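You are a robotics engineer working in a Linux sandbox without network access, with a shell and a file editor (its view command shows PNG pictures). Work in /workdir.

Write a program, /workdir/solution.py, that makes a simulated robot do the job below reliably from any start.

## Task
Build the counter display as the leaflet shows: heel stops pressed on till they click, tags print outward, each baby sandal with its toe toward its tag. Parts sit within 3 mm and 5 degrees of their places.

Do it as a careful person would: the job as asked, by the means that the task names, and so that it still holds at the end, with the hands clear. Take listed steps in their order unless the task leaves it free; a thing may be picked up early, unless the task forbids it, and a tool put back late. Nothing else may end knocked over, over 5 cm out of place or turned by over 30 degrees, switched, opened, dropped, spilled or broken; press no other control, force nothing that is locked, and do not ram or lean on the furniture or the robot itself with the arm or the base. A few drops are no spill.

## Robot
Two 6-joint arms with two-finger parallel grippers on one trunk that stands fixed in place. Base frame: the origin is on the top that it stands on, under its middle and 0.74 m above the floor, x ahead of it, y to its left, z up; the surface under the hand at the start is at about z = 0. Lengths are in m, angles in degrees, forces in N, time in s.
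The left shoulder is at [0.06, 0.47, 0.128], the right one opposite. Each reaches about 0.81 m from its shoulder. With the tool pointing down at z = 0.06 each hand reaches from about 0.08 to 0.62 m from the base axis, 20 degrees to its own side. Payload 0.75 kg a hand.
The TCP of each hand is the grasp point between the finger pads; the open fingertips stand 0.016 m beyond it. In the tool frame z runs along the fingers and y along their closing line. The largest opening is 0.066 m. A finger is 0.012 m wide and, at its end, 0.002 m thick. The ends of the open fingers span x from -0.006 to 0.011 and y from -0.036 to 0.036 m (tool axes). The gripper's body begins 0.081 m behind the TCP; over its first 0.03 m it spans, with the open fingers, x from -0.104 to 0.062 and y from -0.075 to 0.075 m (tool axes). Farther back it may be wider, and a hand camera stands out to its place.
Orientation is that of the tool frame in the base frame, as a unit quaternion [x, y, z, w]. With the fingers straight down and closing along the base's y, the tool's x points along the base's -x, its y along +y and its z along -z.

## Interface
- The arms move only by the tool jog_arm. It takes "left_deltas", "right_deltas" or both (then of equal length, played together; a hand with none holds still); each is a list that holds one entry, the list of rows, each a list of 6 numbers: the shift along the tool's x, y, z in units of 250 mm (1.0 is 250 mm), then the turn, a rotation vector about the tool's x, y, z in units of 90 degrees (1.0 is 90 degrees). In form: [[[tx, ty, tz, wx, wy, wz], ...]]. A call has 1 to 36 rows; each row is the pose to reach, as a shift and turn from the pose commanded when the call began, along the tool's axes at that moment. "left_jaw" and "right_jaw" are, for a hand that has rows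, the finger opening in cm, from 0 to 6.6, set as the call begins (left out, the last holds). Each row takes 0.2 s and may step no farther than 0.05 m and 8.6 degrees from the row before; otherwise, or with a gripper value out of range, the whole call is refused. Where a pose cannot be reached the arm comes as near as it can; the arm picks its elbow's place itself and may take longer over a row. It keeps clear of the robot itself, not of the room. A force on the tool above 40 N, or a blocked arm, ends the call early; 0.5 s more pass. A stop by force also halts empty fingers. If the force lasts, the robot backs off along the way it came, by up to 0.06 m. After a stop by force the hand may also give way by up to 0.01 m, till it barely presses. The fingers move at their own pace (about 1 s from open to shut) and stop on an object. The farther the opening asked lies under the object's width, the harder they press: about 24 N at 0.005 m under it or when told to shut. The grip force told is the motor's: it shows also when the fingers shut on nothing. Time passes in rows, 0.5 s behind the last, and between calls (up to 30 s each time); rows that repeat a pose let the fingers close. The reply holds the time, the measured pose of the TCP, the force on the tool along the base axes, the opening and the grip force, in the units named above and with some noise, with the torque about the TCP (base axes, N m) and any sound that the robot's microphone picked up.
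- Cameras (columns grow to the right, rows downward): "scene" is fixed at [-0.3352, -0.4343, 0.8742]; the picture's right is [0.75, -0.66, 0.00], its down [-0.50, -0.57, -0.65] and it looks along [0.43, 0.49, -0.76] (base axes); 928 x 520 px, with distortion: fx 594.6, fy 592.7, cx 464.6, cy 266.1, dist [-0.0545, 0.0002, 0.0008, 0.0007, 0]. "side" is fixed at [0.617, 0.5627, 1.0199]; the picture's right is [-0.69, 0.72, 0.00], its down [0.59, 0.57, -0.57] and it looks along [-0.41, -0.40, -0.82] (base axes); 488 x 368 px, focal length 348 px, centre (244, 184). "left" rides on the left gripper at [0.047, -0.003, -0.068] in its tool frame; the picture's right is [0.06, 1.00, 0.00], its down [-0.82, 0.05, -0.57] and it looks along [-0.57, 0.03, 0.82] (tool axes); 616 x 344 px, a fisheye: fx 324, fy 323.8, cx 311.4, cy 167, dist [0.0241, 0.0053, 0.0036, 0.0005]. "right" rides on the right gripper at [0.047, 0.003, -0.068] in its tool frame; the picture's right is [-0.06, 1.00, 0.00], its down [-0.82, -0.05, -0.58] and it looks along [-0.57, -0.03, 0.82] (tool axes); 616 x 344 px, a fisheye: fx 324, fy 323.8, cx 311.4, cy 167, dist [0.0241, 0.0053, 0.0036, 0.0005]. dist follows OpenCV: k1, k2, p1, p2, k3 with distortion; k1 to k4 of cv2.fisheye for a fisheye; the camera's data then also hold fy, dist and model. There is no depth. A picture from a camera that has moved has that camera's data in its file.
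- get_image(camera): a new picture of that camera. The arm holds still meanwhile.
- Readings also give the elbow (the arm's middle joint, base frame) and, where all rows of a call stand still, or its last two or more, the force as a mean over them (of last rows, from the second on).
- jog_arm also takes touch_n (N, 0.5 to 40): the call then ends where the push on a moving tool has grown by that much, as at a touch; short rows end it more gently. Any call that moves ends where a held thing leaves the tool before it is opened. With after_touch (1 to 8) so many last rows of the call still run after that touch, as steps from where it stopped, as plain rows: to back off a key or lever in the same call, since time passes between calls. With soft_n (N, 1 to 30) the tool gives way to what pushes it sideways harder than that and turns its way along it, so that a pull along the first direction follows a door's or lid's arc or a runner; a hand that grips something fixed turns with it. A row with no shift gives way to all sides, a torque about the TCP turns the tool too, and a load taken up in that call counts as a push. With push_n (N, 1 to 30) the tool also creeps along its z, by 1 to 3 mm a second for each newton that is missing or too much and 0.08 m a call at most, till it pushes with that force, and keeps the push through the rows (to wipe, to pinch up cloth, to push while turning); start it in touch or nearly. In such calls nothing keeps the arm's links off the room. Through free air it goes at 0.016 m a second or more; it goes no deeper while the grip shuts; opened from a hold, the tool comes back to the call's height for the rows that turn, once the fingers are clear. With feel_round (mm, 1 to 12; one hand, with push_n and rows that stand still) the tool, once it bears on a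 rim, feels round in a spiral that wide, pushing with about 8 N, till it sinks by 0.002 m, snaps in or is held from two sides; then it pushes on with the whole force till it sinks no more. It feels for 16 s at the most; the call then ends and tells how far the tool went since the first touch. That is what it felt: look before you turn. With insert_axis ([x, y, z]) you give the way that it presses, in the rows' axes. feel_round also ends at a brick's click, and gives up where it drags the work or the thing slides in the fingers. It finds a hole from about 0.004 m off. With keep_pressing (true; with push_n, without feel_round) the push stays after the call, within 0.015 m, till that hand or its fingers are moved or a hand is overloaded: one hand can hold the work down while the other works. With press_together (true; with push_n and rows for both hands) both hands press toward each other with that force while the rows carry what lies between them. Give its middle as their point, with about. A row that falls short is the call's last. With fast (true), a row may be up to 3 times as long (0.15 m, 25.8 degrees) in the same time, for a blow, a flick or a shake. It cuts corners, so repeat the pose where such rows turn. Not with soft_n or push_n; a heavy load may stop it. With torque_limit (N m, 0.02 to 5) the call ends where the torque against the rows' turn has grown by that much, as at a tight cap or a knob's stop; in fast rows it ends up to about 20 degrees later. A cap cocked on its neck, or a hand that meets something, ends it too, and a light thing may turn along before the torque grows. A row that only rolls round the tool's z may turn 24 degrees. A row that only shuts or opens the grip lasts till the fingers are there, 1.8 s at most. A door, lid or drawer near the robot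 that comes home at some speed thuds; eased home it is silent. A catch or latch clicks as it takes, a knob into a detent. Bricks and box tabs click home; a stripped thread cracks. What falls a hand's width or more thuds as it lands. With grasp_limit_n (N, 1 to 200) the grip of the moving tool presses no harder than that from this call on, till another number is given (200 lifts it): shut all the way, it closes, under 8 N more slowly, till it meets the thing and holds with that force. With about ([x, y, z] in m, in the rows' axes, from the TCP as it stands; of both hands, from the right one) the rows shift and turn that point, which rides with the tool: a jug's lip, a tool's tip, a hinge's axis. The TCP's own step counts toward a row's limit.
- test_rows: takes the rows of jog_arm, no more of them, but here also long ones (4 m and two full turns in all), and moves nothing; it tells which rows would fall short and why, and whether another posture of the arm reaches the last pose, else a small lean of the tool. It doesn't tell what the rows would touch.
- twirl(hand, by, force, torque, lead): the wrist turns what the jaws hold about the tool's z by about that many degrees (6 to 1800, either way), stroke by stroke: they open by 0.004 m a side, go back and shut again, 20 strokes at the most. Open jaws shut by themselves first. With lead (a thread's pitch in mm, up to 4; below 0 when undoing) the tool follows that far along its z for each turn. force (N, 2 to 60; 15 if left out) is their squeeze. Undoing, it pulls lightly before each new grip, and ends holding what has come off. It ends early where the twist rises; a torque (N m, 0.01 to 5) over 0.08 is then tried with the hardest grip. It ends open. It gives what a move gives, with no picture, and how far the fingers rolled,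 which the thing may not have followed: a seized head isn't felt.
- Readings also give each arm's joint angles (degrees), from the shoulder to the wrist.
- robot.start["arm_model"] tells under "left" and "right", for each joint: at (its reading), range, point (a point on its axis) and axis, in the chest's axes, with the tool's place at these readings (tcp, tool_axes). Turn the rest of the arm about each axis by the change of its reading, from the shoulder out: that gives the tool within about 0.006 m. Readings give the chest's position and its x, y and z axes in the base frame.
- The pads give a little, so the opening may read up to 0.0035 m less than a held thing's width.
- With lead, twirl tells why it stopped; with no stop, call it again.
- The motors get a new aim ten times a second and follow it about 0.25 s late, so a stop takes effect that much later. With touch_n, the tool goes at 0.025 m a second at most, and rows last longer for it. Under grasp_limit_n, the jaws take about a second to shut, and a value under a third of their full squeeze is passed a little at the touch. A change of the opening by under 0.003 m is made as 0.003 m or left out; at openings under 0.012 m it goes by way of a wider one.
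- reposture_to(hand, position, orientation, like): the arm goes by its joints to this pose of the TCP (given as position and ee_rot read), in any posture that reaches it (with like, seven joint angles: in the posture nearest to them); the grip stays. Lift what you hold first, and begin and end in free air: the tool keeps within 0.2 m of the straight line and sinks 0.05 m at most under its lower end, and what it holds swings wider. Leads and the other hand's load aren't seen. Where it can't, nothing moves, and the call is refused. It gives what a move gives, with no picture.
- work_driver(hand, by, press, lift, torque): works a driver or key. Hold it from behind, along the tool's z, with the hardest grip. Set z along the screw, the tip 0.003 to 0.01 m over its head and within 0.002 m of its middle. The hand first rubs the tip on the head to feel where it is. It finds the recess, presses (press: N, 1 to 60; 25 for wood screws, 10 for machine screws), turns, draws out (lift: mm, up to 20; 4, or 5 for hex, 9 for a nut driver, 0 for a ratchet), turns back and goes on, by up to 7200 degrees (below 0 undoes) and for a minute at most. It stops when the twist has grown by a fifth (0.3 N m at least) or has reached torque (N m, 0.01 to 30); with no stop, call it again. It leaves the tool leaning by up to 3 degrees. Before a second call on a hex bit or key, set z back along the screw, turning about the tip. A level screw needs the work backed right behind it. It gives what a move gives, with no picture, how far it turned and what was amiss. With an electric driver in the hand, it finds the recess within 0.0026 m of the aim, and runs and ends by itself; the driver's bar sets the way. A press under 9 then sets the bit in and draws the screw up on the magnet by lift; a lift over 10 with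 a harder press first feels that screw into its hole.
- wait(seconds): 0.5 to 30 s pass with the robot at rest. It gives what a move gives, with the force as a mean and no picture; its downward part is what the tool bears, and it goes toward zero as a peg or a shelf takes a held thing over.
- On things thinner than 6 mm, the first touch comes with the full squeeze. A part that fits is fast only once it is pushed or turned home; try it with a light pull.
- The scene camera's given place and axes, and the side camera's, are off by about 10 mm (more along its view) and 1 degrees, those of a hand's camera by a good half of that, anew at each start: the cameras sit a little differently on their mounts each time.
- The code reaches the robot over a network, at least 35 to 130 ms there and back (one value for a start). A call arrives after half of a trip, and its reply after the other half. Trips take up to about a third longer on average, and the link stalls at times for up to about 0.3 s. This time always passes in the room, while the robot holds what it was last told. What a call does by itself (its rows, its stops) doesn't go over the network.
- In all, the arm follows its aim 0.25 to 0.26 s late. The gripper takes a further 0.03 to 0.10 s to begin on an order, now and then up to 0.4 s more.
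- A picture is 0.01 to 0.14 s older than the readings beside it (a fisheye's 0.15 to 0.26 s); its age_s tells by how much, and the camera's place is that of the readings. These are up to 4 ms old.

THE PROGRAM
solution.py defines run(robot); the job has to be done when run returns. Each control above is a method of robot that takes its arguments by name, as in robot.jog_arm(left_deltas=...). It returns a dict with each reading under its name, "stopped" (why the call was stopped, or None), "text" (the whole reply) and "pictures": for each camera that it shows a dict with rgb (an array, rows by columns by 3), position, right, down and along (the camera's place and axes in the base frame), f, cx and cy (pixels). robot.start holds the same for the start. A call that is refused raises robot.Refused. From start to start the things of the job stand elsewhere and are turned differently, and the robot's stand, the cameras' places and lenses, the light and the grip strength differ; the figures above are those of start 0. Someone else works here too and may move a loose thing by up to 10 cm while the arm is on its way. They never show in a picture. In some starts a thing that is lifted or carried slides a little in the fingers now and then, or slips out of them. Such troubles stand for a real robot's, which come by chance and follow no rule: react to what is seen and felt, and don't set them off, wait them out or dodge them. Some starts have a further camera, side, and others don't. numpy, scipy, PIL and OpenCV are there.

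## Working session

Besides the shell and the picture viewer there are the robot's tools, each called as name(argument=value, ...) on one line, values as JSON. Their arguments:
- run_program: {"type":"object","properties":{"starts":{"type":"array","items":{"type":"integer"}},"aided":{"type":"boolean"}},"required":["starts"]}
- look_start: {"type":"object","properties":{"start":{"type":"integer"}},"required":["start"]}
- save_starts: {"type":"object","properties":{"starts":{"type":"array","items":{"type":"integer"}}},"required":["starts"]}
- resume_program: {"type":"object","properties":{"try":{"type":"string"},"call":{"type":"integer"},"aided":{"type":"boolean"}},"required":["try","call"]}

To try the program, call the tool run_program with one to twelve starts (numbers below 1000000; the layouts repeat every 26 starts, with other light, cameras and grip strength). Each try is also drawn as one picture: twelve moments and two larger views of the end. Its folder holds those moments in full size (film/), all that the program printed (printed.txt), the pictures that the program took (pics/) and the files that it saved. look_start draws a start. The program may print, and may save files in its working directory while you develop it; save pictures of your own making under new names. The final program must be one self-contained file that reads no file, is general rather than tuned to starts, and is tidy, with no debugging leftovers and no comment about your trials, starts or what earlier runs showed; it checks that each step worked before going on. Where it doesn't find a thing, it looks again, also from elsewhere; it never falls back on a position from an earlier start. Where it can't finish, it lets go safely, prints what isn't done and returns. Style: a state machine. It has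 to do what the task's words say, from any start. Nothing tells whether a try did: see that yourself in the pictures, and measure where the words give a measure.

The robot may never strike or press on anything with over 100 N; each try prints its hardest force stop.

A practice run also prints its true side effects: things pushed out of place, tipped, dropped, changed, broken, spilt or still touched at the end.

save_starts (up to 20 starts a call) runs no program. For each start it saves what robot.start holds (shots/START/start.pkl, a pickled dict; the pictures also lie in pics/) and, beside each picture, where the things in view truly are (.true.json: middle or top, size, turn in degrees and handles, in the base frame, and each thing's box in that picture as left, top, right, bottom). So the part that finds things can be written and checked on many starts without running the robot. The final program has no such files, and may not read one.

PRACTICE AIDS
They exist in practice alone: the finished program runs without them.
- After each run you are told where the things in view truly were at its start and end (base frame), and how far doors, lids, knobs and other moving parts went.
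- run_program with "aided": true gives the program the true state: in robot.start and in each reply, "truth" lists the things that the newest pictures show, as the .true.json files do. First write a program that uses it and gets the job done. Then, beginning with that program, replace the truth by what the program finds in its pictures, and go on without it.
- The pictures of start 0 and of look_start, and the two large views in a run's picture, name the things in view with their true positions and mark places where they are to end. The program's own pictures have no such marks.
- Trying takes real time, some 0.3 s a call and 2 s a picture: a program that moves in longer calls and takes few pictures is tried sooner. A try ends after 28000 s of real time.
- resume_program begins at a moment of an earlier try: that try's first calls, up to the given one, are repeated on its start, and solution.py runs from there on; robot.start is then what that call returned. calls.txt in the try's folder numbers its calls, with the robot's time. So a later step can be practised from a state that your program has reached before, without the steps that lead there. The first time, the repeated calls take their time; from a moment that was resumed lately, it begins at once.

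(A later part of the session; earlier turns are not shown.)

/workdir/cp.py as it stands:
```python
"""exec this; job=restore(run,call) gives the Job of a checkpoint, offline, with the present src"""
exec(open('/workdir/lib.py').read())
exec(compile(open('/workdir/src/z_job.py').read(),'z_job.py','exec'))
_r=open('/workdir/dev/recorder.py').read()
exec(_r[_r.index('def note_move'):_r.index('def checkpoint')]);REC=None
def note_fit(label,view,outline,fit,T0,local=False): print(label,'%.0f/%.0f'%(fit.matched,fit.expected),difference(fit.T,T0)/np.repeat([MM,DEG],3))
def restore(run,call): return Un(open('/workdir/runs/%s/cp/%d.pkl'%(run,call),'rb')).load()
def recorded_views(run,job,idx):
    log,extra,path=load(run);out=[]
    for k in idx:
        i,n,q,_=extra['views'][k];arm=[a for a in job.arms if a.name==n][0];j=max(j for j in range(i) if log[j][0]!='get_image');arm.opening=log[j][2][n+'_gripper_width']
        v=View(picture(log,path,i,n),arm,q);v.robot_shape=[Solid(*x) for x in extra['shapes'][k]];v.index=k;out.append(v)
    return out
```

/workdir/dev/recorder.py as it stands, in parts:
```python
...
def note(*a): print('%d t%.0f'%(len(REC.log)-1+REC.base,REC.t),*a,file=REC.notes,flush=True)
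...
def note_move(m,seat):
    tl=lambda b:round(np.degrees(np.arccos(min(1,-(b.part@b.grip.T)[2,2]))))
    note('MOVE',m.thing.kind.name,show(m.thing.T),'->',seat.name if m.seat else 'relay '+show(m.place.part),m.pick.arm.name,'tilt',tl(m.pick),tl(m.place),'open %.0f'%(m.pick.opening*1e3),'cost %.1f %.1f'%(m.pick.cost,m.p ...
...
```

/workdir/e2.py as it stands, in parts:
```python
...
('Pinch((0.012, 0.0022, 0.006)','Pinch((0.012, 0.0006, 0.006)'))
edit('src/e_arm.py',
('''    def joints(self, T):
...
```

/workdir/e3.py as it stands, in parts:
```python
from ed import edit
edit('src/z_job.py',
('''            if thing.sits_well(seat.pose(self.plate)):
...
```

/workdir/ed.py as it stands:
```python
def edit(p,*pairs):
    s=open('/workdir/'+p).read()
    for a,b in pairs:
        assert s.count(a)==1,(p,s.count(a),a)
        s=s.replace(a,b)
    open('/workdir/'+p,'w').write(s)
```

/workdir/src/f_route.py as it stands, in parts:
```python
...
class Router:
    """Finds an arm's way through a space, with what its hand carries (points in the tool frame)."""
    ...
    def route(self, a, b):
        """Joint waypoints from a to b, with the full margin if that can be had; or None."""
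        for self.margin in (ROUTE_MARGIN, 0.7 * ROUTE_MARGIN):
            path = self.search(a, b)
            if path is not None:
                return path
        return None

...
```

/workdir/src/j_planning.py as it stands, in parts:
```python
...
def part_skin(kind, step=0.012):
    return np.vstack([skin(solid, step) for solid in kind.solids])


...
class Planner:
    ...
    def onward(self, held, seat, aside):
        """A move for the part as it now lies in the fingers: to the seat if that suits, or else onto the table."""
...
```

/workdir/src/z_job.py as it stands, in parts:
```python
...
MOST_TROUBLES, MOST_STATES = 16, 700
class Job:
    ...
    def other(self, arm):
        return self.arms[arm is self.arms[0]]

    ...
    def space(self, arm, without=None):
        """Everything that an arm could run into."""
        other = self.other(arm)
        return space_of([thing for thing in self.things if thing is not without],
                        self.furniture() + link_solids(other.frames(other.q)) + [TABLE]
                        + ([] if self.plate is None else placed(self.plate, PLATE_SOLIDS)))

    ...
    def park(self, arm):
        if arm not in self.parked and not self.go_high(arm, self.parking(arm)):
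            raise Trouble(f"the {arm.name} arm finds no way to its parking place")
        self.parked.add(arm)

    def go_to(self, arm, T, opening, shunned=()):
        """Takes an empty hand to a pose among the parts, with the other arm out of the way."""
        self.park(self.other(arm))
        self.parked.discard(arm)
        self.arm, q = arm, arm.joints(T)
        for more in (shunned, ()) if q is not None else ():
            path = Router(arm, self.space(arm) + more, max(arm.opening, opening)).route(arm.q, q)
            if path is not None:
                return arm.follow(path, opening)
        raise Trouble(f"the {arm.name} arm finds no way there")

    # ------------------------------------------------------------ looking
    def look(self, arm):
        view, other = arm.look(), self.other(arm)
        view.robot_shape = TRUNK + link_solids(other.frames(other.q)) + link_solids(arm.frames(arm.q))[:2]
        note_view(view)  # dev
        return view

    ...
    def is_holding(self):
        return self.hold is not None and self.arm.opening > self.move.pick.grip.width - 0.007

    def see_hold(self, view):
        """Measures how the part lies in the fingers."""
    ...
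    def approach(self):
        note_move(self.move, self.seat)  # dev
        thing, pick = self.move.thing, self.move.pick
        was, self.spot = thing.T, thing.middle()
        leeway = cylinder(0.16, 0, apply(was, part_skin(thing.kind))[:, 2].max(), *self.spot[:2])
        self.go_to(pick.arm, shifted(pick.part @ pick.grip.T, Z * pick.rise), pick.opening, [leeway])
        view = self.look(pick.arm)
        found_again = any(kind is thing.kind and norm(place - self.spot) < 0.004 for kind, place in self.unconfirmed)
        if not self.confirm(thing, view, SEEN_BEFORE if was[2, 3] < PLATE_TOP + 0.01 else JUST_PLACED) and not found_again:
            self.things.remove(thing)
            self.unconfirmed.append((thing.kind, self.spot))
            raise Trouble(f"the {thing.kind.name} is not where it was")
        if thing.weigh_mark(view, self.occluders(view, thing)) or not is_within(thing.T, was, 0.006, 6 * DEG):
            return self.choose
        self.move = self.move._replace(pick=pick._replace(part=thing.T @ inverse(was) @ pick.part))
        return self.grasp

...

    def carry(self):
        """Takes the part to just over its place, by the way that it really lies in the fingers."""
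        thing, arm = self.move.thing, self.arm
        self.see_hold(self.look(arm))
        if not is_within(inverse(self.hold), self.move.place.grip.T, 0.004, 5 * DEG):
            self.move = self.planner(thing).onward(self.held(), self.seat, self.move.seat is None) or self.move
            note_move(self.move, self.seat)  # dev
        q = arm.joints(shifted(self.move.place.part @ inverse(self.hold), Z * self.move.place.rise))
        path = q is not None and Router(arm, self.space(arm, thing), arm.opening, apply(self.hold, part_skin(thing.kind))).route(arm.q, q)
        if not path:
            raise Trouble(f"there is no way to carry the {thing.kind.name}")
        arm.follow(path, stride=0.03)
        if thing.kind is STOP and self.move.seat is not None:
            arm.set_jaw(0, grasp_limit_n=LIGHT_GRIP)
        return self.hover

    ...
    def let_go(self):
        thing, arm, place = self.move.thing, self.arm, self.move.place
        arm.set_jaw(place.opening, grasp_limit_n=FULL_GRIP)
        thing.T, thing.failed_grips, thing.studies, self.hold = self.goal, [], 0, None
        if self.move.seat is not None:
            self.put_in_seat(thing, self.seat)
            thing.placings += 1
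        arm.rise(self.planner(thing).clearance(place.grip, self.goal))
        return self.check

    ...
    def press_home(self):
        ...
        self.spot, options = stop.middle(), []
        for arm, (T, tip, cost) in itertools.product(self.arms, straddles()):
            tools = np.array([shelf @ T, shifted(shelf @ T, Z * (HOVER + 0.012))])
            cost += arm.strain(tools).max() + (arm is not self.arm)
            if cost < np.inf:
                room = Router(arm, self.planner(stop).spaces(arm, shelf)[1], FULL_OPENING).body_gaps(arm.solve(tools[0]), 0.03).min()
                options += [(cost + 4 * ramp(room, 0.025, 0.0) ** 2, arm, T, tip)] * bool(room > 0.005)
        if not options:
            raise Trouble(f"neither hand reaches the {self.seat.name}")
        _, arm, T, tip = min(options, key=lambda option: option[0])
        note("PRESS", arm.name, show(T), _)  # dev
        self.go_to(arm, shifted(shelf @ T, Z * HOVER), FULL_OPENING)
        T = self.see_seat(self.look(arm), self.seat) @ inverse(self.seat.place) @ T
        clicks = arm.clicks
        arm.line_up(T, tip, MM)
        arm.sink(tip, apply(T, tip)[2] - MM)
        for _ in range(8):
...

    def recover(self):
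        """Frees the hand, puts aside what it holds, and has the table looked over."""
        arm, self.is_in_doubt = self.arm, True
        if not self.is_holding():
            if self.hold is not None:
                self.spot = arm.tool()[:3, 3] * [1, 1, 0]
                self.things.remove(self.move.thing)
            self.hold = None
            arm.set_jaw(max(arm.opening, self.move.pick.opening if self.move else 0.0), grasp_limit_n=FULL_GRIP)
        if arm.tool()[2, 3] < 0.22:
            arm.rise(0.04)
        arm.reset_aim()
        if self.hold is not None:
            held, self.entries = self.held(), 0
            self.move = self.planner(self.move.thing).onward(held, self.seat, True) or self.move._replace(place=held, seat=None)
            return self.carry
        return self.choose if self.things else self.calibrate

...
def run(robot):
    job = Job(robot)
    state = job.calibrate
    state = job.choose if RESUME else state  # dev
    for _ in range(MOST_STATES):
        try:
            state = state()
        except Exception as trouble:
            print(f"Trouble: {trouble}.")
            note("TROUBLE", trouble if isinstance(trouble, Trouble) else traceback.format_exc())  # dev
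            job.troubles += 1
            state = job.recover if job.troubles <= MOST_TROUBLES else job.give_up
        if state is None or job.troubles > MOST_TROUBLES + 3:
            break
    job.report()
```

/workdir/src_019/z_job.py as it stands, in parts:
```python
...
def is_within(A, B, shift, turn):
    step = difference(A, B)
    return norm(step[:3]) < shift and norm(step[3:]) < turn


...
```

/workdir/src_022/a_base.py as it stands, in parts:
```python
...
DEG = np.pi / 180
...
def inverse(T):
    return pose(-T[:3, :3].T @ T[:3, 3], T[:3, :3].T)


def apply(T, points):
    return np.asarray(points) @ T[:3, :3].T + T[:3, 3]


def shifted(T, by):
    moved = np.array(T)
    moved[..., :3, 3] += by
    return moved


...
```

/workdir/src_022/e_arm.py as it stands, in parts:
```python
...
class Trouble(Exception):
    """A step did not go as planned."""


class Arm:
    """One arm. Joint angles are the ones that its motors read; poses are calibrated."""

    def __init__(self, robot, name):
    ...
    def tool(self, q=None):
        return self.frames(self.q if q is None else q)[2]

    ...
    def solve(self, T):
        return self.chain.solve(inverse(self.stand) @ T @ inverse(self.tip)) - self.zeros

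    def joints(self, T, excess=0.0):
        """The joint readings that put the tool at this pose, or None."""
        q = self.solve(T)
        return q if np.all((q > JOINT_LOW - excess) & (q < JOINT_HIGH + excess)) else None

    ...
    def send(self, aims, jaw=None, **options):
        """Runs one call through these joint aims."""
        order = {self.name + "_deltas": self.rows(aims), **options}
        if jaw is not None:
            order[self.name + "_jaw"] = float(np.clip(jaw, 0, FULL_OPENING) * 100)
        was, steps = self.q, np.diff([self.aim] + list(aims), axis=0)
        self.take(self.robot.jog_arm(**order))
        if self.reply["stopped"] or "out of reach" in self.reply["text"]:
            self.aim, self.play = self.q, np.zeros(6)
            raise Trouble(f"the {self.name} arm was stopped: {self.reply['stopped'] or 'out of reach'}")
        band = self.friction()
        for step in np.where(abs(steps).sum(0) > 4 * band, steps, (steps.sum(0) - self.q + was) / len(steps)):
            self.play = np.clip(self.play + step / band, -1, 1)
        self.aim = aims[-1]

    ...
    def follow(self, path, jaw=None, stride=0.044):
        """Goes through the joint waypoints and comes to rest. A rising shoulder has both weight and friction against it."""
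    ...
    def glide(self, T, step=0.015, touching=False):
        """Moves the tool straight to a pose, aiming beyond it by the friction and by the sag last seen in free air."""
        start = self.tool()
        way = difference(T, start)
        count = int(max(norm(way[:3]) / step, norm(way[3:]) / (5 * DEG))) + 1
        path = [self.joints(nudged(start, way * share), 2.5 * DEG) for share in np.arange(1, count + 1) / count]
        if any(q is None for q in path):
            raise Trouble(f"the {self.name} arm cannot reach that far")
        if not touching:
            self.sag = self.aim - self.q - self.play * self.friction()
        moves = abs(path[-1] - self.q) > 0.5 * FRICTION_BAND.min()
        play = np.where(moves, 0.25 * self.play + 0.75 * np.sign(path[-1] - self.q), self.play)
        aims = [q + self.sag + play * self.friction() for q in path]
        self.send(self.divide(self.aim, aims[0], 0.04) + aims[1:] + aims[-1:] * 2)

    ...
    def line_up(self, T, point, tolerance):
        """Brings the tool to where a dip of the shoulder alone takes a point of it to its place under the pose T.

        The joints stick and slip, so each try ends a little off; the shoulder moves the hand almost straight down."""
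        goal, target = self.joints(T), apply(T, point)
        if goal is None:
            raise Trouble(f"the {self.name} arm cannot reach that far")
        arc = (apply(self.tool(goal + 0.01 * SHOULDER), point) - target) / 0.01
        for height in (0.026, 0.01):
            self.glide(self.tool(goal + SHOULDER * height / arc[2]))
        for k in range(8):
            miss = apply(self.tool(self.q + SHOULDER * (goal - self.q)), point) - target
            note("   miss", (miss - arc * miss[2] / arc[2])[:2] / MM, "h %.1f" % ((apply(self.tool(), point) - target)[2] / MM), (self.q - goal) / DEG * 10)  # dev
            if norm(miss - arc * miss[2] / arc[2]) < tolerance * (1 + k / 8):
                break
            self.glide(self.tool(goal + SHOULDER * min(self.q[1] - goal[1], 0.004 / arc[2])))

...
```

```bash
cd /workdir; cat > e1.py <<'EOF'
from ed import edit
edit('src/e_arm.py',
('''    """A step did not go as planned."""
''','''    """A step did not go as planned."""


class Hitch(Trouble):
    """A step could not be taken, and nothing was disturbed."""
'''),
('''            raise Trouble(f"the {self.name} arm was stopped: {self.reply['stopped'] or 'out of reach'}")
''','''            if "out of reach" in self.reply["text"]:
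                raise Hitch(f"the {self.name} arm cannot go that way")
            raise Trouble(f"the {self.name} arm was stopped: {self.reply['stopped']}")
'''),
('''        if any(q is None for q in path):
            raise Trouble(''','''        if any(q is None for q in path):
            raise Hitch('''),
('''        if goal is None:
            raise Trouble(''','''        if goal is None:
            raise Hitch('''))
edit('src/z_job.py',
('''raise Trouble(f"the {arm.name} arm finds no way to its parking place")''','''raise Hitch(f"the {arm.name} arm finds no way to its parking place")'''),
('''raise Trouble(f"the {arm.name} arm finds no way there")
''','''raise Hitch(f"the {arm.name} arm finds no way there")

    def carry_route(self, start, place, hold):
        """The joint waypoints that take the part of the present move to just over a berth, or None."""
        arm, thing = place.arm, self.move.thing
        q = arm.joints(shifted(place.part @ inverse(hold), Z * place.rise))
        router = Router(arm, self.space(arm, thing), place.grip.width, apply(hold, part_skin(thing.kind)))
        return None if q is None else router.route(start, q)
'''),
('''        self.go_to(pick.arm, shifted(pick.part @ pick.grip.T, Z * pick.rise), pick.opening, [leeway])
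''','''        above = shifted(pick.part @ pick.grip.T, Z * pick.rise)
        self.park(self.other(pick.arm))
        if not self.carry_route(pick.arm.solve(above), self.move.place, inverse(pick.grip.T)):
            raise Hitch(f"there would be no way to carry the {thing.kind.name}")
        self.go_to(pick.arm, above, pick.opening, [leeway])
'''),
('''    def carry(self):
        """Takes the part to just over its place, by the way that it really lies in the fingers."""
        thing, arm = self.move.thing, self.arm
        self.see_hold(self.look(arm))
        if not is_within(inverse(self.hold), self.move.place.grip.T, 0.004, 5 * DEG):
            self.move = self.planner(thing).onward(self.held(), self.seat, self.move.seat is None) or self.move
            note_move(self.move, self.seat)  # dev
        q = arm.joints(shifted(self.move.place.part @ inverse(self.hold), Z * self.move.place.rise))
        path = q is not None and Router(arm, self.space(arm, thing), arm.opening, apply(self.hold, part_skin(thing.kind))).route(arm.q, q)
        if not path:
            raise Trouble(f"there is no way to carry the {thing.kind.name}")
        arm.follow(path, stride=0.03)
''','''    def moves_on(self):
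        """Where the part in the fingers may go, the best first: on its way, aside, or back to where it lay."""
        move, held, planner = self.move, self.held(), self.planner(self.move.thing)
        if move.place is not None:
            if not is_within(held.grip.T, move.place.grip.T, 0.004, 5 * DEG):
                yield planner.onward(held, self.seat, move.seat is None)
            yield move
        yield planner.onward(held, self.seat, True)
        yield move._replace(place=held, seat=None)

    def carry(self):
        """Takes the part to just over its place, by the way that it really lies in the fingers."""
        thing, arm = self.move.thing, self.arm
        self.see_hold(self.look(arm))
        for self.move in filter(None, self.moves_on()):
            path = self.carry_route(arm.q, self.move.place, self.hold)
            if path:
                break
        else:
            raise Hitch(f"there is no way to carry the {thing.kind.name}")
        note_move(self.move, self.seat)  # dev
        arm.follow(path, stride=0.03)
'''),
('''        thing.T, thing.failed_grips, thing.studies, self.hold = self.goal, [], 0, None
        if self.move.seat is not None:
''','''        thing.T, thing.studies, self.hold = self.goal, 0, None
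        if self.move.seat is not None or not is_within(self.goal, self.move.pick.part, 0.02, 20 * DEG):
            thing.failed_grips = []
        if self.move.seat is not None:
'''),
('''raise Trouble(f"neither hand reaches''','''raise Hitch(f"neither hand reaches'''),
('''    def recover(self):
        """Frees the hand, puts aside what it holds, and has the table looked over."""
        arm, self.is_in_doubt = self.arm, True
        if not self.is_holding():
            if self.hold is not None:
                self.spot = arm.tool()[:3, 3] * [1, 1, 0]
''','''    def meet(self, trouble):
        """Takes note of what went wrong and gives the state that deals with it."""
        print(f"Trouble: {trouble}.")
        self.troubles += 1
        self.is_in_doubt |= not isinstance(trouble, Hitch)
        if isinstance(trouble, Hitch) and self.move is not None:
            self.move.thing.failed_grips.append(self.move.pick.grip.T)
        return self.recover if self.troubles <= MOST_TROUBLES else self.give_up

    def recover(self):
        """Frees the hand and has it put aside what it holds."""
        arm = self.arm
        if not self.is_holding():
            if self.hold is not None:
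                self.spot, self.is_in_doubt = arm.tool()[:3, 3] * [1, 1, 0], True
'''),
('''            held, self.entries = self.held(), 0
            self.move = self.planner(self.move.thing).onward(held, self.seat, True) or self.move._replace(place=held, seat=None)
            return self.carry
''','''            self.move, self.entries = self.move._replace(place=None), 0
            return self.carry
'''),
('''            print(f"Trouble: {trouble}.")
            note("TROUBLE", trouble if isinstance(trouble, Trouble) else traceback.format_exc())  # dev
            job.troubles += 1
            state = job.recover if job.troubles <= MOST_TROUBLES else job.give_up
''','''            note("TROUBLE", trouble if isinstance(trouble, Trouble) else traceback.format_exc())  # dev
            state = job.meet(trouble)
'''))
EOF
python3 e1.py; cat dev/*rec*.py 2>/dev/null | head -120; ls dev; cat build.py
```

```text
import pickle, traceback, time as _time, os, re, copy
np.set_printoptions(precision=1, suppress=True, linewidth=200)
RESUME=None;STOP_AFTER=None;VERBOSE=False
def show(T): return '(%.1f %.1f %.1f | %s)'%(*(T[:3,3]*1e3),' '.join('%.1f'%a for a in Rotation.from_matrix(T[:3,:3]).as_euler('xyz',True)))
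class Recorder:
    def __init__(s, robot):
        s.robot=robot; s.Refused=robot.Refused; s.start=robot.start; s.log=[('start',{},s.slim(robot.start))]; s.extra={'views':[],'shapes':[],'fits':[],'calls':[]}; s.t=0; s.notes=open('notes.txt','w'); s.count=0; s.base=0
    def slim(s, r):
        r=dict(r); r['pictures']={k:{a:b for a,b in p.items() if a!='rgb'} for k,p in r.get('pictures',{}).items()}; return r
    def __getattr__(s, name):
        f=getattr(s.robot,name)
        def call(**k):
            r=f(**k); s.log.append((name,k,s.slim(r))); s.t=r.get('t',s.t)
            if r.get('stopped') or heard(r): note('  !',name,r.get('stopped'),heard(r))
            return r
        return call
    def save(s): pickle.dump((s.log,s.extra),open('log.pkl','wb'))
def heard(r): return ' '.join(l for l in r.get('text','').splitlines() if re.search('sound|heard|click|thud',l))
def note(*a): print('%d t%.0f'%(len(REC.log)-1+REC.base,REC.t),*a,file=REC.notes,flush=True)
def note_view(v):
    v.index=len(REC.extra['views']);REC.extra['views'].append((len(REC.log)-1,v.arm.name,v.q,''));REC.extra['shapes'].append([tuple(s) for s in v.robot_shape])
def note_fit(label,view,outline,fit,T0,local=False):
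    d=difference(fit.T,T0)
    if local: d=np.r_[d[:3]@T0[:3,:3],d[3:]@T0[:3,:3]]
    note('  %s v%d %.0f/%.0f'%(label,view.index,fit.matched,fit.expected),d/np.repeat([MM,DEG],3))
    REC.extra['fits'].append((label,view.index,view.project(apply(fit.T,np.vstack([e.points for e in outline(apply(inverse(fit.T),view.eye))])))))
def note_move(m,seat):
    tl=lambda b:round(np.degrees(np.arccos(min(1,-(b.part@b.grip.T)[2,2]))))
    note('MOVE',m.thing.kind.name,show(m.thing.T),'->',seat.name if m.seat else 'relay '+show(m.place.part),m.pick.arm.name,'tilt',tl(m.pick),tl(m.place),'open %.0f'%(m.pick.opening*1e3),'cost %.1f %.1f'%(m.pick.cost,m.place.cost))
KINDS={k.name:k for k in POSTS+[SHELF,STOP]+TAGS+SANDALS}
class Pk(pickle.Pickler):
    def persistent_id(s,o):
        if isinstance(o,Kind): return o.name
        if o is REC: return 'REC'
        if isinstance(o,type) and o.__name__ in globals() and globals()[o.__name__] is o and o.__module__==Job.__module__: return 'class '+o.__name__
class Un(pickle.Unpickler):
    def persistent_load(s,k): return REC if k=='REC' else globals()[k[6:]] if k.startswith('class ') else KINDS[k]
def checkpoint(job):
    os.makedirs('cp',exist_ok=True);keep=job.views;job.views=[]
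    try: Pk(open('cp/%d.pkl'%(len(REC.log)-1+REC.base),'wb')).dump(job)
    finally: job.views=keep
    REC.extra.update(plate=job.plate,faults={a.name:a.fault for a in job.arms},leaflet=job.room.leaflet,things=[(t.kind.name,t.T) for t in job.things])
    REC.save()
    if STOP_AFTER is not None and sum(s.is_done() for s in job.seats)>=STOP_AFTER: raise KeyboardInterrupt
_bf=best_fit
def best_fit(view,outline,starts,prior,widest,occluders=None,roughness=0.0):
    fit=_bf(view,outline,starts,prior,widest,occluders,roughness);f=__import__('sys')._getframe(1);L=f.f_locals;job=L['self'];who=L.get('thing') or L.get('seat') or job.seat
    REC.extra['calls'].append(dict(label=f.f_code.co_name,kind=who.kind.name if who else 'shelf',view=view.index,tool=view.tool,T=view.T,opening=view.opening,starts=starts,prior=prior,widest=widest,occ=occluders and [tuple(s) for s in occluders.solids],fit=tuple(fit),hold=job.hold,grip=job.move and job.move.pick.grip.T,outline=getattr(outline,'__name__',''),call=len(REC.log)-1));return fit
_init=Job.__init__
def _restore(job,robot):
    if RESUME is None: return _init(job,robot)
    old=Un(open('/workdir/runs/%s/cp/%d.pkl'%RESUME,'rb')).load();REC.base=RESUME[1]
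    job.__dict__.update(old.__dict__)
    for t in job.things: t.__dict__.setdefault('placings',0);t.__dict__.setdefault('studies',0)
Job.__init__=_restore
_run=run
def run(robot):
    global REC
    REC=Recorder(robot)
    try: _run(REC)
    except KeyboardInterrupt: pass
    except Exception: traceback.print_exc(file=__import__('sys').stdout);note(traceback.format_exc())
    note('END cpu %.0f'%_time.process_time());REC.save()
m1.py
m2.py
recorder.py
x1.py
x2.py
x3.py
x4.py
x5.py
"""build.py dev [K=V | file.py ...] | final"""
import glob,sys,re,base64,zlib
mode=sys.argv[1] if len(sys.argv)>1 else 'dev'
s=''.join(open(f).read() for f in sorted(glob.glob('/workdir/src/[a-z]_*.py')))
if mode=='final': s=''.join(l for l in s.splitlines(True) if not l.rstrip().endswith('# dev'))
else: s+='\n\n'+open('/workdir/dev/recorder.py').read()+'\n'+'\n'.join(open(a).read() if a.endswith('.py') else a for a in sys.argv[2:])
open('/workdir/solution.py','w').write(s.rstrip('\n')+'\n')
compile(s,'solution.py','exec');print(len(s.splitlines()),'lines')
```

```bash
cd /workdir; grep -v "miss \|down\|sink\|still" runs/022_start107/notes.txt | grep -n "sandal\|sits\|TROUBLE" | cut -c1-200 | tail -30; grep -v "miss \|down\|sink\|still" runs/022_start123/notes.txt | tail -50 | cut -c1-200
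```

```text
83:332 t539 TROUBLE the left arm was stopped: out of reach
86:359 t578 TROUBLE the left arm was stopped: out of reach
214:696 t1060 MOVE red sandal (188.0 -285.6 -1.1 | 0.0 0.0 1.5) -> relay (112.0 64.0 0.0 | 0.0 0.0 -90.0) right tilt 0 0 open 49 cost 0.4 1.6
221:719 t1106 MOVE red sandal (112.2 63.3 -1.0 | 0.1 -0.1 -90.3) -> red sandal in the left column left tilt 20 20 open 49 cost 0.1 0.3
232:752 t1158   verify red sandal v143 39/58 [-2.2  0.7 -0.2  0.5 -0.3 -1. ]
233:752 t1158 MOVE red sandal (323.1 85.3 71.8 | 0.5 -0.3 -1.0) -> red sandal in the left column left tilt 1 0 open 49 cost 0.1 0.1
244:783 t1195   verify red sandal v148 41/59 [-0.2 -1.5  0.9  0.4  0.1 -0.7]
245:783 t1195 MOVE blue sandal (240.4 -368.0 0.4 | -0.1 0.2 -9.1) -> blue sandal in the middle column right tilt 20 20 open 49 cost 1.4 0.4
253:807 t1233   verify blue sandal v152 46/79 [-1.3 -0.  -0.6 -0.2 -0.8 -0.6]
254:807 t1233 MOVE green sandal (207.4 -203.0 -0.5 | -0.0 -0.0 2.4) -> green sandal in the right column right tilt 20 20 open 49 cost 0.6 0.3
262:831 t1269   verify green sandal v156 49/65 [-1.2 -0.3  2.2  0.5  0.4  0.5]
727 t1171   set [ 0.9  0.7  1.3  0.5 -0.3  0.6] [0.4, 0.6, 10.6] 26.0
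731 t1176   confirm v132 51/75 [ 1.9  2.6 -0.3 -0.  -0.   1.6]
731 t1176 MOVE red sandal (125.9 78.6 -0.3 | 0.0 -0.0 -88.4) -> red sandal in the left column left tilt 10 10 open 49 cost 0.1 0.1
735 t1187   confirm v133 48/60 [ 0.3 -0.5 -0.2  0.  -0.   0.5]
740 t1194   grip 0.0334 25.0 [ 0.4  0.7 -0.4]
743 t1198   hold + 37 v134 43/60 [-0.4  0.6  0.3 -0.1 -0.7  0. ]
746 t1206   hold + 38 v135 38/60 [-0.   0.1  0.1 -0.1 -0.1  0. ]
746 t1206   seat v135 0/0 [0. 0. 0. 0. 0. 0.]
749 t1210   set [-0.3  0.2  0.9 -0.4 -0.3  0. ] [-0.4, 0.9, 0.8] 24.6
753 t1215   seat v136 30/30 [ 0.3  0.9  0.3 -0.  -0.   0.1]
753 t1215   verify red sandal v136 43/61 [-1.6 -1.1  0.7 -0.1  0.4 -0.6]
753 t1215 MOVE red sandal (314.4 186.8 73.0 | -0.1 0.4 -0.1) -> red sandal in the left column left tilt 0 0 open 49 cost 0.1 0.1
756 t1218   confirm v137 42/61 [-0.6  0.3  0.8  0.1  0.2 -0.1]
761 t1225   grip 0.0338 24.7 [-1.  -0.  -1.7]
764 t1228   hold + 22 v138 24/32 [ 0.3  0.4  0.6 -0.1  0.5  0.1]
767 t1232   hold + 19 v139 20/32 [ 0.1  0.1 -0.1 -0.1 -0.1 -0. ]
767 t1232   seat v139 0/1 [ 0.  0.  0. -0. -0.  0.]
771 t1238   set [ 0.2 -0.5  1.2 -0.4 -0.3 -0.2] [-2.2, 1.0, 7.8] 24.9
775 t1242   seat v140 34/34 [ 0.3  1.4  0.4  0.  -0.  -0.1]
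775 t1242   verify red sandal v140 42/59 [ 0.7 -1.3  1.2  0.3  0.4 -0.5]
775 t1242 MOVE blue sandal (279.4 -408.9 -1.3 | 0.0 0.1 -21.4) -> relay (100.0 112.0 0.0 | 0.0 0.0 -60.0) right tilt 10 10 open 49 cost 0.0 0.8
779 t1250   confirm v141 46/83 [ 0.9  0.7  0.6  0.   0.  -0.4]
784 t1257   grip 0.0334 26.1 [ 0.2  1.4 -0.7]
787 t1260   hold + 48 v142 52/85 [ 0.2  0.5 -0.9  0.2  0.4 -0.3]
791 t1270   hold + 46 v143 46/82 [ 0.2  0.1 -0.3  0.1  0.5 -0. ]
794 t1274   set [-0.7  0.8  0.4  0.4  0.   0.3] [-0.5, -8.3, 4.6] 25.4
798 t1280   confirm v144 37/81 [-0.3  0.2 -1.2  0.1  0.   0.3]
798 t1280 MOVE blue sandal (99.7 112.2 -1.2 | 0.0 0.1 -59.7) -> blue sandal in the middle column left tilt 10 10 open 49 cost 0.0 0.1
802 t1291   confirm v145 39/62 [ 0.4  0.4  0.5 -0.  -0.  -0.6]
807 t1298   grip 0.0334 25.3 [ 0.6  1.7 -0.9]
810 t1301   hold + 43 v146 43/59 [-0.3  0.7  0.4  0.  -0.9 -0.3]
813 t1308   hold + 44 v147 45/60 [ 0.2  0.1 -0.4  0.1  0.2 -0.1]
813 t1308   seat v147 0/0 [0. 0. 0. 0. 0. 0.]
821 t1319   set [ 0.3 -0.2  0.9 -0.2  0.2 -0.2] [-5.1, 6.3, -0.7] 26.3
825 t1323   seat v148 22/23 [ 0.9  0.4  0.4 -0.  -0.  -0.3]
825 t1323   verify blue sandal v148 39/62 [-0.1 -0.4 -1.1 -0.  -0.8 -0.2]
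825 t1323 MOVE green sandal (156.8 -147.0 -0.7 | 0.0 -0.1 25.1) -> green sandal in the right column right tilt 30 30 open 49 cost 1.0 1.1
831 t1337   confirm v149 90/106 [ 0.2 -0.1  0.4  0.1 -0.  -0.3]
836 t1344   grip 0.0336 25.3 [ 0.8 -0.2 -0.6]
839 t1348   hold + 58 v150 62/87 [ 0.  -0.4 -0.4  0.3  0.  -0.4]
842 t1354   hold + 53 v151 51/86 [-0.  -0.   0.1 -0.  -0.1 -0.2]
842 t1354   seat v151 0/0 [0. 0. 0. 0. 0. 0.]
849 t1364   set [ 0.3  1.5  1.   0.2 -0.4  0.3] [-3.5, -8.4, 4.6] 25.5
852 t1366   hold + 53 v152 51/84 [ 0.1 -0.  -0.  -0.  -0.4  0.1]
852 t1366   seat v152 0/0 [0. 0. 0. 0. 0. 0.]
859 t1376   set [ 0.2  0.6  1.1 -0.1 -0.5  0.1] [-2.7, -5.0, 8.2] 24.9
863 t1381   seat v153 58/58 [ 0.5 -0.   0.1 -0.  -0.   1.2]
863 t1381   verify green sandal v153 64/107 [-0.3  0.1  0.5 -0.5 -0.1 -1.5]
870 t1394   plate v155 60/60 [ 0.7  0.1  0.2 -0.1  0.   0. ]
871 t1397 END cpu 89
```

```bash
cd /workdir; cat src/c_view.py | sed -n 120,245p; grep -h "hold -" runs/02[02]_*/notes.txt | cut -c1-120
```

```text
        tangent = unit(self.project(world + 1e-4 * along) - uv)
        normal = np.c_[-tangent[:, 1], tangent[:, 0]]
        normal *= np.sign(((self.project(world + 1e-4 * outward) - uv) * normal).sum(1))[:, None]
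        steps = np.arange(-reach - 2, reach + 2.01, 0.5)
        comb = uv[:, None] + steps[:, None] * normal[:, None]
        clear = self.is_clear(comb) if masked else self.sample(np.ones_like(self.rgb[..., 0]), comb) > 0.99
        clear = clear[:, :-8] & clear[:, 8:]
        visible = clear[:, 2 * reach]
        if occluders is not None:
            visible = visible & ~occluders.hides(self.eye, world)
        colour = sum(self.sample(self.rgb, comb + k * tangent[:, None]) for k in (-1, 0, 1)) / 3
        slope = norm(colour[:, 2:] - colour[:, :-2])
        inside = np.zeros(comb.shape[:2], np.float32)
        for name in set(names):
            inside[names == name] = self.sample(self.feature(name), comb[names == name])
        drop = np.clip(inside[:, :-8] - inside[:, 8:], 0, 1)
        before, peak, after = slope[:, 2:-4], slope[:, 3:-3], slope[:, 4:-2]
        drop = np.maximum(drop, 0.25 * lenient * (peak > 7))
        score = np.sqrt(peak) * drop * (clear & (peak >= before) & (peak > after) & (drop > 0.2) & (peak > 3))
        best = np.argmax(score / (1 + (steps[4:-4] / (reach + 1)) ** 2), 1)
        at = np.arange(len(uv)), best
        offset = steps[4:-4][best] + 0.25 * (before - after)[at] / np.minimum((before - 2 * peak + after)[at], -1e-6)
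        good = visible & (score[at] > 0)
        inner, outer = colour[:, :-8][at].mean(1), colour[:, 8:][at].mean(1)
        bloom = np.sign(inner - outer) * np.interp(np.maximum(inner, outer), (215, 245), (0.2, 0.8))
        found = uv + offset[:, None] * normal
        return Match(self, points[good], found[good], normal[good], weights[good], bloom[good], weights[visible].sum())


class Match(namedtuple("Match", "view points found normal weights bloom expected")):
    """Outline points with the edge pixels found for them; bloom is how far glare may have pushed each one."""

    def misses(self, T):
        """The pixel distances at this pose, and how they change with a nudge of it."""
        world = apply(T, self.points)
        uv = self.view.project(world[None] + np.r_[[np.zeros(3)], 1e-5 * np.eye(3)][:, None])
        across = ((uv - self.found) * self.normal).sum(-1)
        slope = (across[1:] - across[0]).T / 1e-5
        return across[0], np.c_[slope, np.cross(world - T[:3, 3], slope)]


def fit_outline(views, outline, start, prior, reaches=(8, 4, 2), occluders=None, masked=True, roughness=0.0, lenient=False):
    """Moves a pose until outline(eye in the pose's frame) lies on the edges in all views."""
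    T, glare = start, np.zeros(len(views))
    tolerance = max(1.0, *(roughness * view.focal[0] / norm(start[:3, 3] - view.eye) for view in views))
    for reach in np.maximum(reaches, round(2 * tolerance)):
        matches = [v.match(outline(apply(inverse(T), v.eye)), T, reach, occluders, masked, lenient and reach <= 2) for v in views]
        for softness in (0.6, 0.3, 0.2):
            information, pull, matched = np.zeros((6, 6)), prior @ difference(T, start), 0.0
            for k, match in enumerate(matches):
                raw, slope = match.misses(T)
                miss = raw + glare[k] * match.bloom
                weight = match.weights / (1 + (miss / (softness * reach + 0.1)) ** 2) / max(0.6, 0.4 * reach) ** 2
                stiffness, coupling = 1 + weight @ match.bloom ** 2, slope.T @ (weight * match.bloom)
                glare[k] = -(weight * match.bloom) @ raw / stiffness
                information += slope.T @ (slope * weight[:, None]) - np.outer(coupling, coupling) / stiffness
                pull += slope.T @ (weight * raw) + coupling * glare[k]
                matched += match.weights[abs(miss) < tolerance].sum()
            T = nudged(T, -np.linalg.solve(information + prior, pull))
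    return Fit(T, information, matched, sum(match.expected for match in matches))


def support(fit):
    return fit.matched / max(fit.expected, 1.0)


def is_clearly_better(fit, other):
    return fit.matched > 1.15 * other.matched + 3


def best_fit(view, outline, starts, prior, widest, occluders=None, roughness=0.0):
    """The best of a narrow and a wide search from each of these poses; the first gives way only to a clearly better one."""
    fits = [fit_outline([view], outline, T, prior, reaches, occluders, roughness=roughness, lenient=True)
            for T in starts for reaches in ((6, 3, 2, 2), (widest, widest // 2, 4, 2, 2))]
    first, best = (max(some, key=lambda fit: fit.matched) for some in (fits[:2], fits))
    return best if is_clearly_better(best, first) else first


def in_frame(outline, T, eye):
    """The outline of something that has this pose in some frame, as an outline of that frame."""
    return [e._replace(points=apply(T, e.points), along=e.along @ T[:3, :3].T, outward=e.outward @ T[:3, :3].T)
            for e in outline(apply(inverse(T), eye))]


def colour_axes(rgb):
    """Lightness, warmth (red against blue) and greenness, as logarithms."""
    r, g, b = np.moveaxis(np.log(rgb + 8), -1, 0)
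    return np.stack([np.log(rgb.mean(-1) + 8), r - b, g - (r + b) / 2], -1)


def table_colour(view):
    """The colour of the large cool-toned surface in a picture."""
    colours = colour_axes(cv2.GaussianBlur(view.rgb, (0, 0), 2))[view.blocked == 0]
    colours = colours[colours[:, 0] > np.percentile(colours[:, 0], 90) - 1.0]
    return np.median(colours[colours[:, 1] < np.percentile(colours[:, 1], 5) + 0.1], 0)


def ramp(values, low, high):
    return np.clip((values - low) / (high - low), 0, 1)


FEATURES = {
    "colour": lambda f, view: colour_axes(cv2.GaussianBlur(view.rgb, (0, 0), 0.7)) - view.arm.table_colour,
    "light": lambda f, view: 2 * np.log(view.rgb.mean(2) + 8),
    "dark": lambda f, view: -f("light"),
    "lightness": lambda f, view: f("colour")[..., 0],
    "warmth": lambda f, view: f("colour")[..., 1],
    "coolness": lambda f, view: -f("warmth"),
    "tint": lambda f, view: f("colour")[..., 2],
    "redness": lambda f, view: -2 * f("tint"),
    "greenness": lambda f, view: 4 * np.maximum(f("tint"), 0) - 0.3 * f("lightness") - 0.5 * np.maximum(f("warmth"), 0.5),
    "blueness": lambda f, view: -np.maximum(f("lightness"), -0.8) - np.maximum(f("warmth"), 0.1),
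    "wood": lambda f, view: ramp(f("warmth"), 0.45, 0.6) * ramp(f("tint"), -0.12, -0.07) * ramp(f("tint"), 0.14, 0.1),
    "red": lambda f, view: ramp(f("tint"), -0.09, -0.16),
    "green": lambda f, view: ramp(f("tint"), 0.06, 0.11) * ramp(f("warmth"), 0.62, 0.55),
    "blue": lambda f, view: ramp(f("warmth"), 0.1, 0.03) * ramp(-10 * f("tint") - 0.8 * f("lightness") - 2 * f("warmth"), 0.4, 0.7),
    "black": lambda f, view: (ramp(f("lightness"), -0.15, -0.45) * ramp(f("warmth"), 0.0, 0.08) * ramp(f("warmth"), 0.4, 0.3)
                              * ramp(abs(f("tint")), 0.07, 0.05)),
    "table": lambda f, view: ramp(f("warmth"), 0.2, 0.12) * ramp(f("lightness"), -0.6, -0.4) * ramp(f("lightness"), 0.45, 0.3),
}


401 t653   hold - 14 v78 15/18 [ 0.3 -0.  -0.1 -0.  -1.7  0. ]
556 t867   hold - 10 v102 12/13 [ 1.1  0.1 -1.   0.   3.2  0. ]
579 t909   hold - 21 v106 22/22 [-0.9  0.1  1.5  0.   0.1 -0.2]
603 t952   hold - 18 v110 17/17 [ 2.1 -0.  -3.2 -0.1 -1.3  0.2]
225 t388   hold - 30 v52 33/51 [ 0.4  0.   1.3  0.2  0.5 -0. ]
382 t606   hold - 11 v76 12/14 [-0.8  0.1  1.1 -0.  -1.7 -0. ]
401 t638   hold - 14 v79 9/12 [ 0.1 -0.  -0.5  0.2 -2.   0. ]
451 t714   hold - 11 v87 13/14 [-0.9  0.   1.  -0.1 -1.7 -0. ]
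533 t831   hold - 14 v99 17/18 [-0.1 -0.1  0.1  0.  -1.9 -0. ]
800 t1291   hold - 37 v143 41/78 [-0.7 -0.   1.   0.1 -1.1 -0. ]
539 t842   hold - 10 v100 10/15 [ 3.  -0.  -4.  -0.   1.4  0. ]
641 t986   hold - 15 v116 18/18 [ 1.3  0.  -2.7  0.3 -1.2 -0.5]
719 t1110   hold - 20 v129 25/57 [-1.   0.5  0.9  0.3 -0.6 -0.2]
807 t1242   hold - 30 v142 35/70 [ 0.9  0.1 -1.6  0.  -0.2 -0.4]
118 t218   hold - 18 v35 18/18 [ 0.6  0.1 -0.8  0.1 -1.5  0. ]
243 t398   hold - 29 v56 32/38 [-1.3 -0.1  1.1  0.   0.7 -0. ]
292 t467   hold - 39 v63 42/46 [-1.2  0.  -0.2 -0.2  0.2  0. ]
408 t650   hold - 9 v82 12/13 [-0.8 -0.   0.7  0.1 -1.5  0. ]
463 t728   hold - 15 v91 16/18 [-0.5  0.1  1.3  0.   0.1 -0. ]
117 t223   hold - 18 v35 14/17 [ 2.8  0.  -4.4  0.1 -0.5 -0.1]
121 t232   hold - 14 v36 16/17 [ 2.1  0.  -3.3 -0.  -0.4 -0. ]
458 t725   hold - 4 v95 7/17 [ 0.3  0.  -1.7  0.   4.3 -0. ]
498 t779   hold - 14 v102 15/16 [-0.   0.   0.2 -0.  -2.   0. ]
531 t824   hold - 12 v107 14/16 [ 2.  -0.2 -3.4  0.   1.3 -0. ]
535 t830   hold - 11 v108 13/17 [ 1.7 -0.3 -2.9 -0.   1.2 -0.1]
543 t839   hold - 9 v109 11/18 [ 2.4 -0.2 -4.6  0.1  0.9  0. ]
636 t966   hold - 17 v124 17/17 [ 1.7  0.  -3.2  0.  -0.6 -0. ]
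639 t970   hold - 16 v125 17/17 [ 1.8  0.  -3.4  0.  -0.6 -0. ]
795 t1213   hold - 51 v150 60/87 [-1.   0.5  1.1  0.  -1.   0.2]
818 t1249   hold - 51 v154 61/93 [-1.6  0.2  1.3 -0.  -0.8 -0.1]
822 t1256   hold - 48 v155 58/93 [-1.6  0.1  1.3  0.1 -0.7 -0.1]
119 t222   hold - 22 v35 25/26 [ 0.1 -0.1  0.9  0.  -2.2 -0.3]
163 t293   hold - 27 v43 31/35 [-0.1  0.1  0.5  0.2 -1.9 -0.2]
167 t302   hold - 27 v44 31/35 [-0.2  0.1  0.8  0.2 -1.9 -0.2]
147 t263   hold - 26 v40 24/28 [-0.8  0.   0.7  0.1  1.7 -0. ]
222 t379   hold - 38 v52 37/43 [ 1.   0.  -0.8  0.1 -1.6 -0. ]
233 t392   hold - 37 v53 37/43 [ 1.   0.  -0.9  0.1 -1.3 -0. ]
568 t906   hold - 17 v106 21/21 [-0.5 -0.1 -1.3 -0.1  1.8  0.2]
572 t919   hold - 17 v107 21/21 [-0.6 -0.  -1.1 -0.   1.7  0.2]
618 t995   hold - 12 v114 12/12 [ 1.4  0.  -1.7 -0.   1.8  0.1]
621 t1001   hold - 11 v115 12/12 [ 1.4  0.  -1.6 -0.   1.8  0.1]
```

```bash
cd /workdir; python3 build.py dev; cp -r src src_024; timeout 300 python3 t4.py 8 2>&1 | tail -8 | cut -c1-160
```

```text
2425 lines
8 (303.0 50.0 0 11s relays 6 
```

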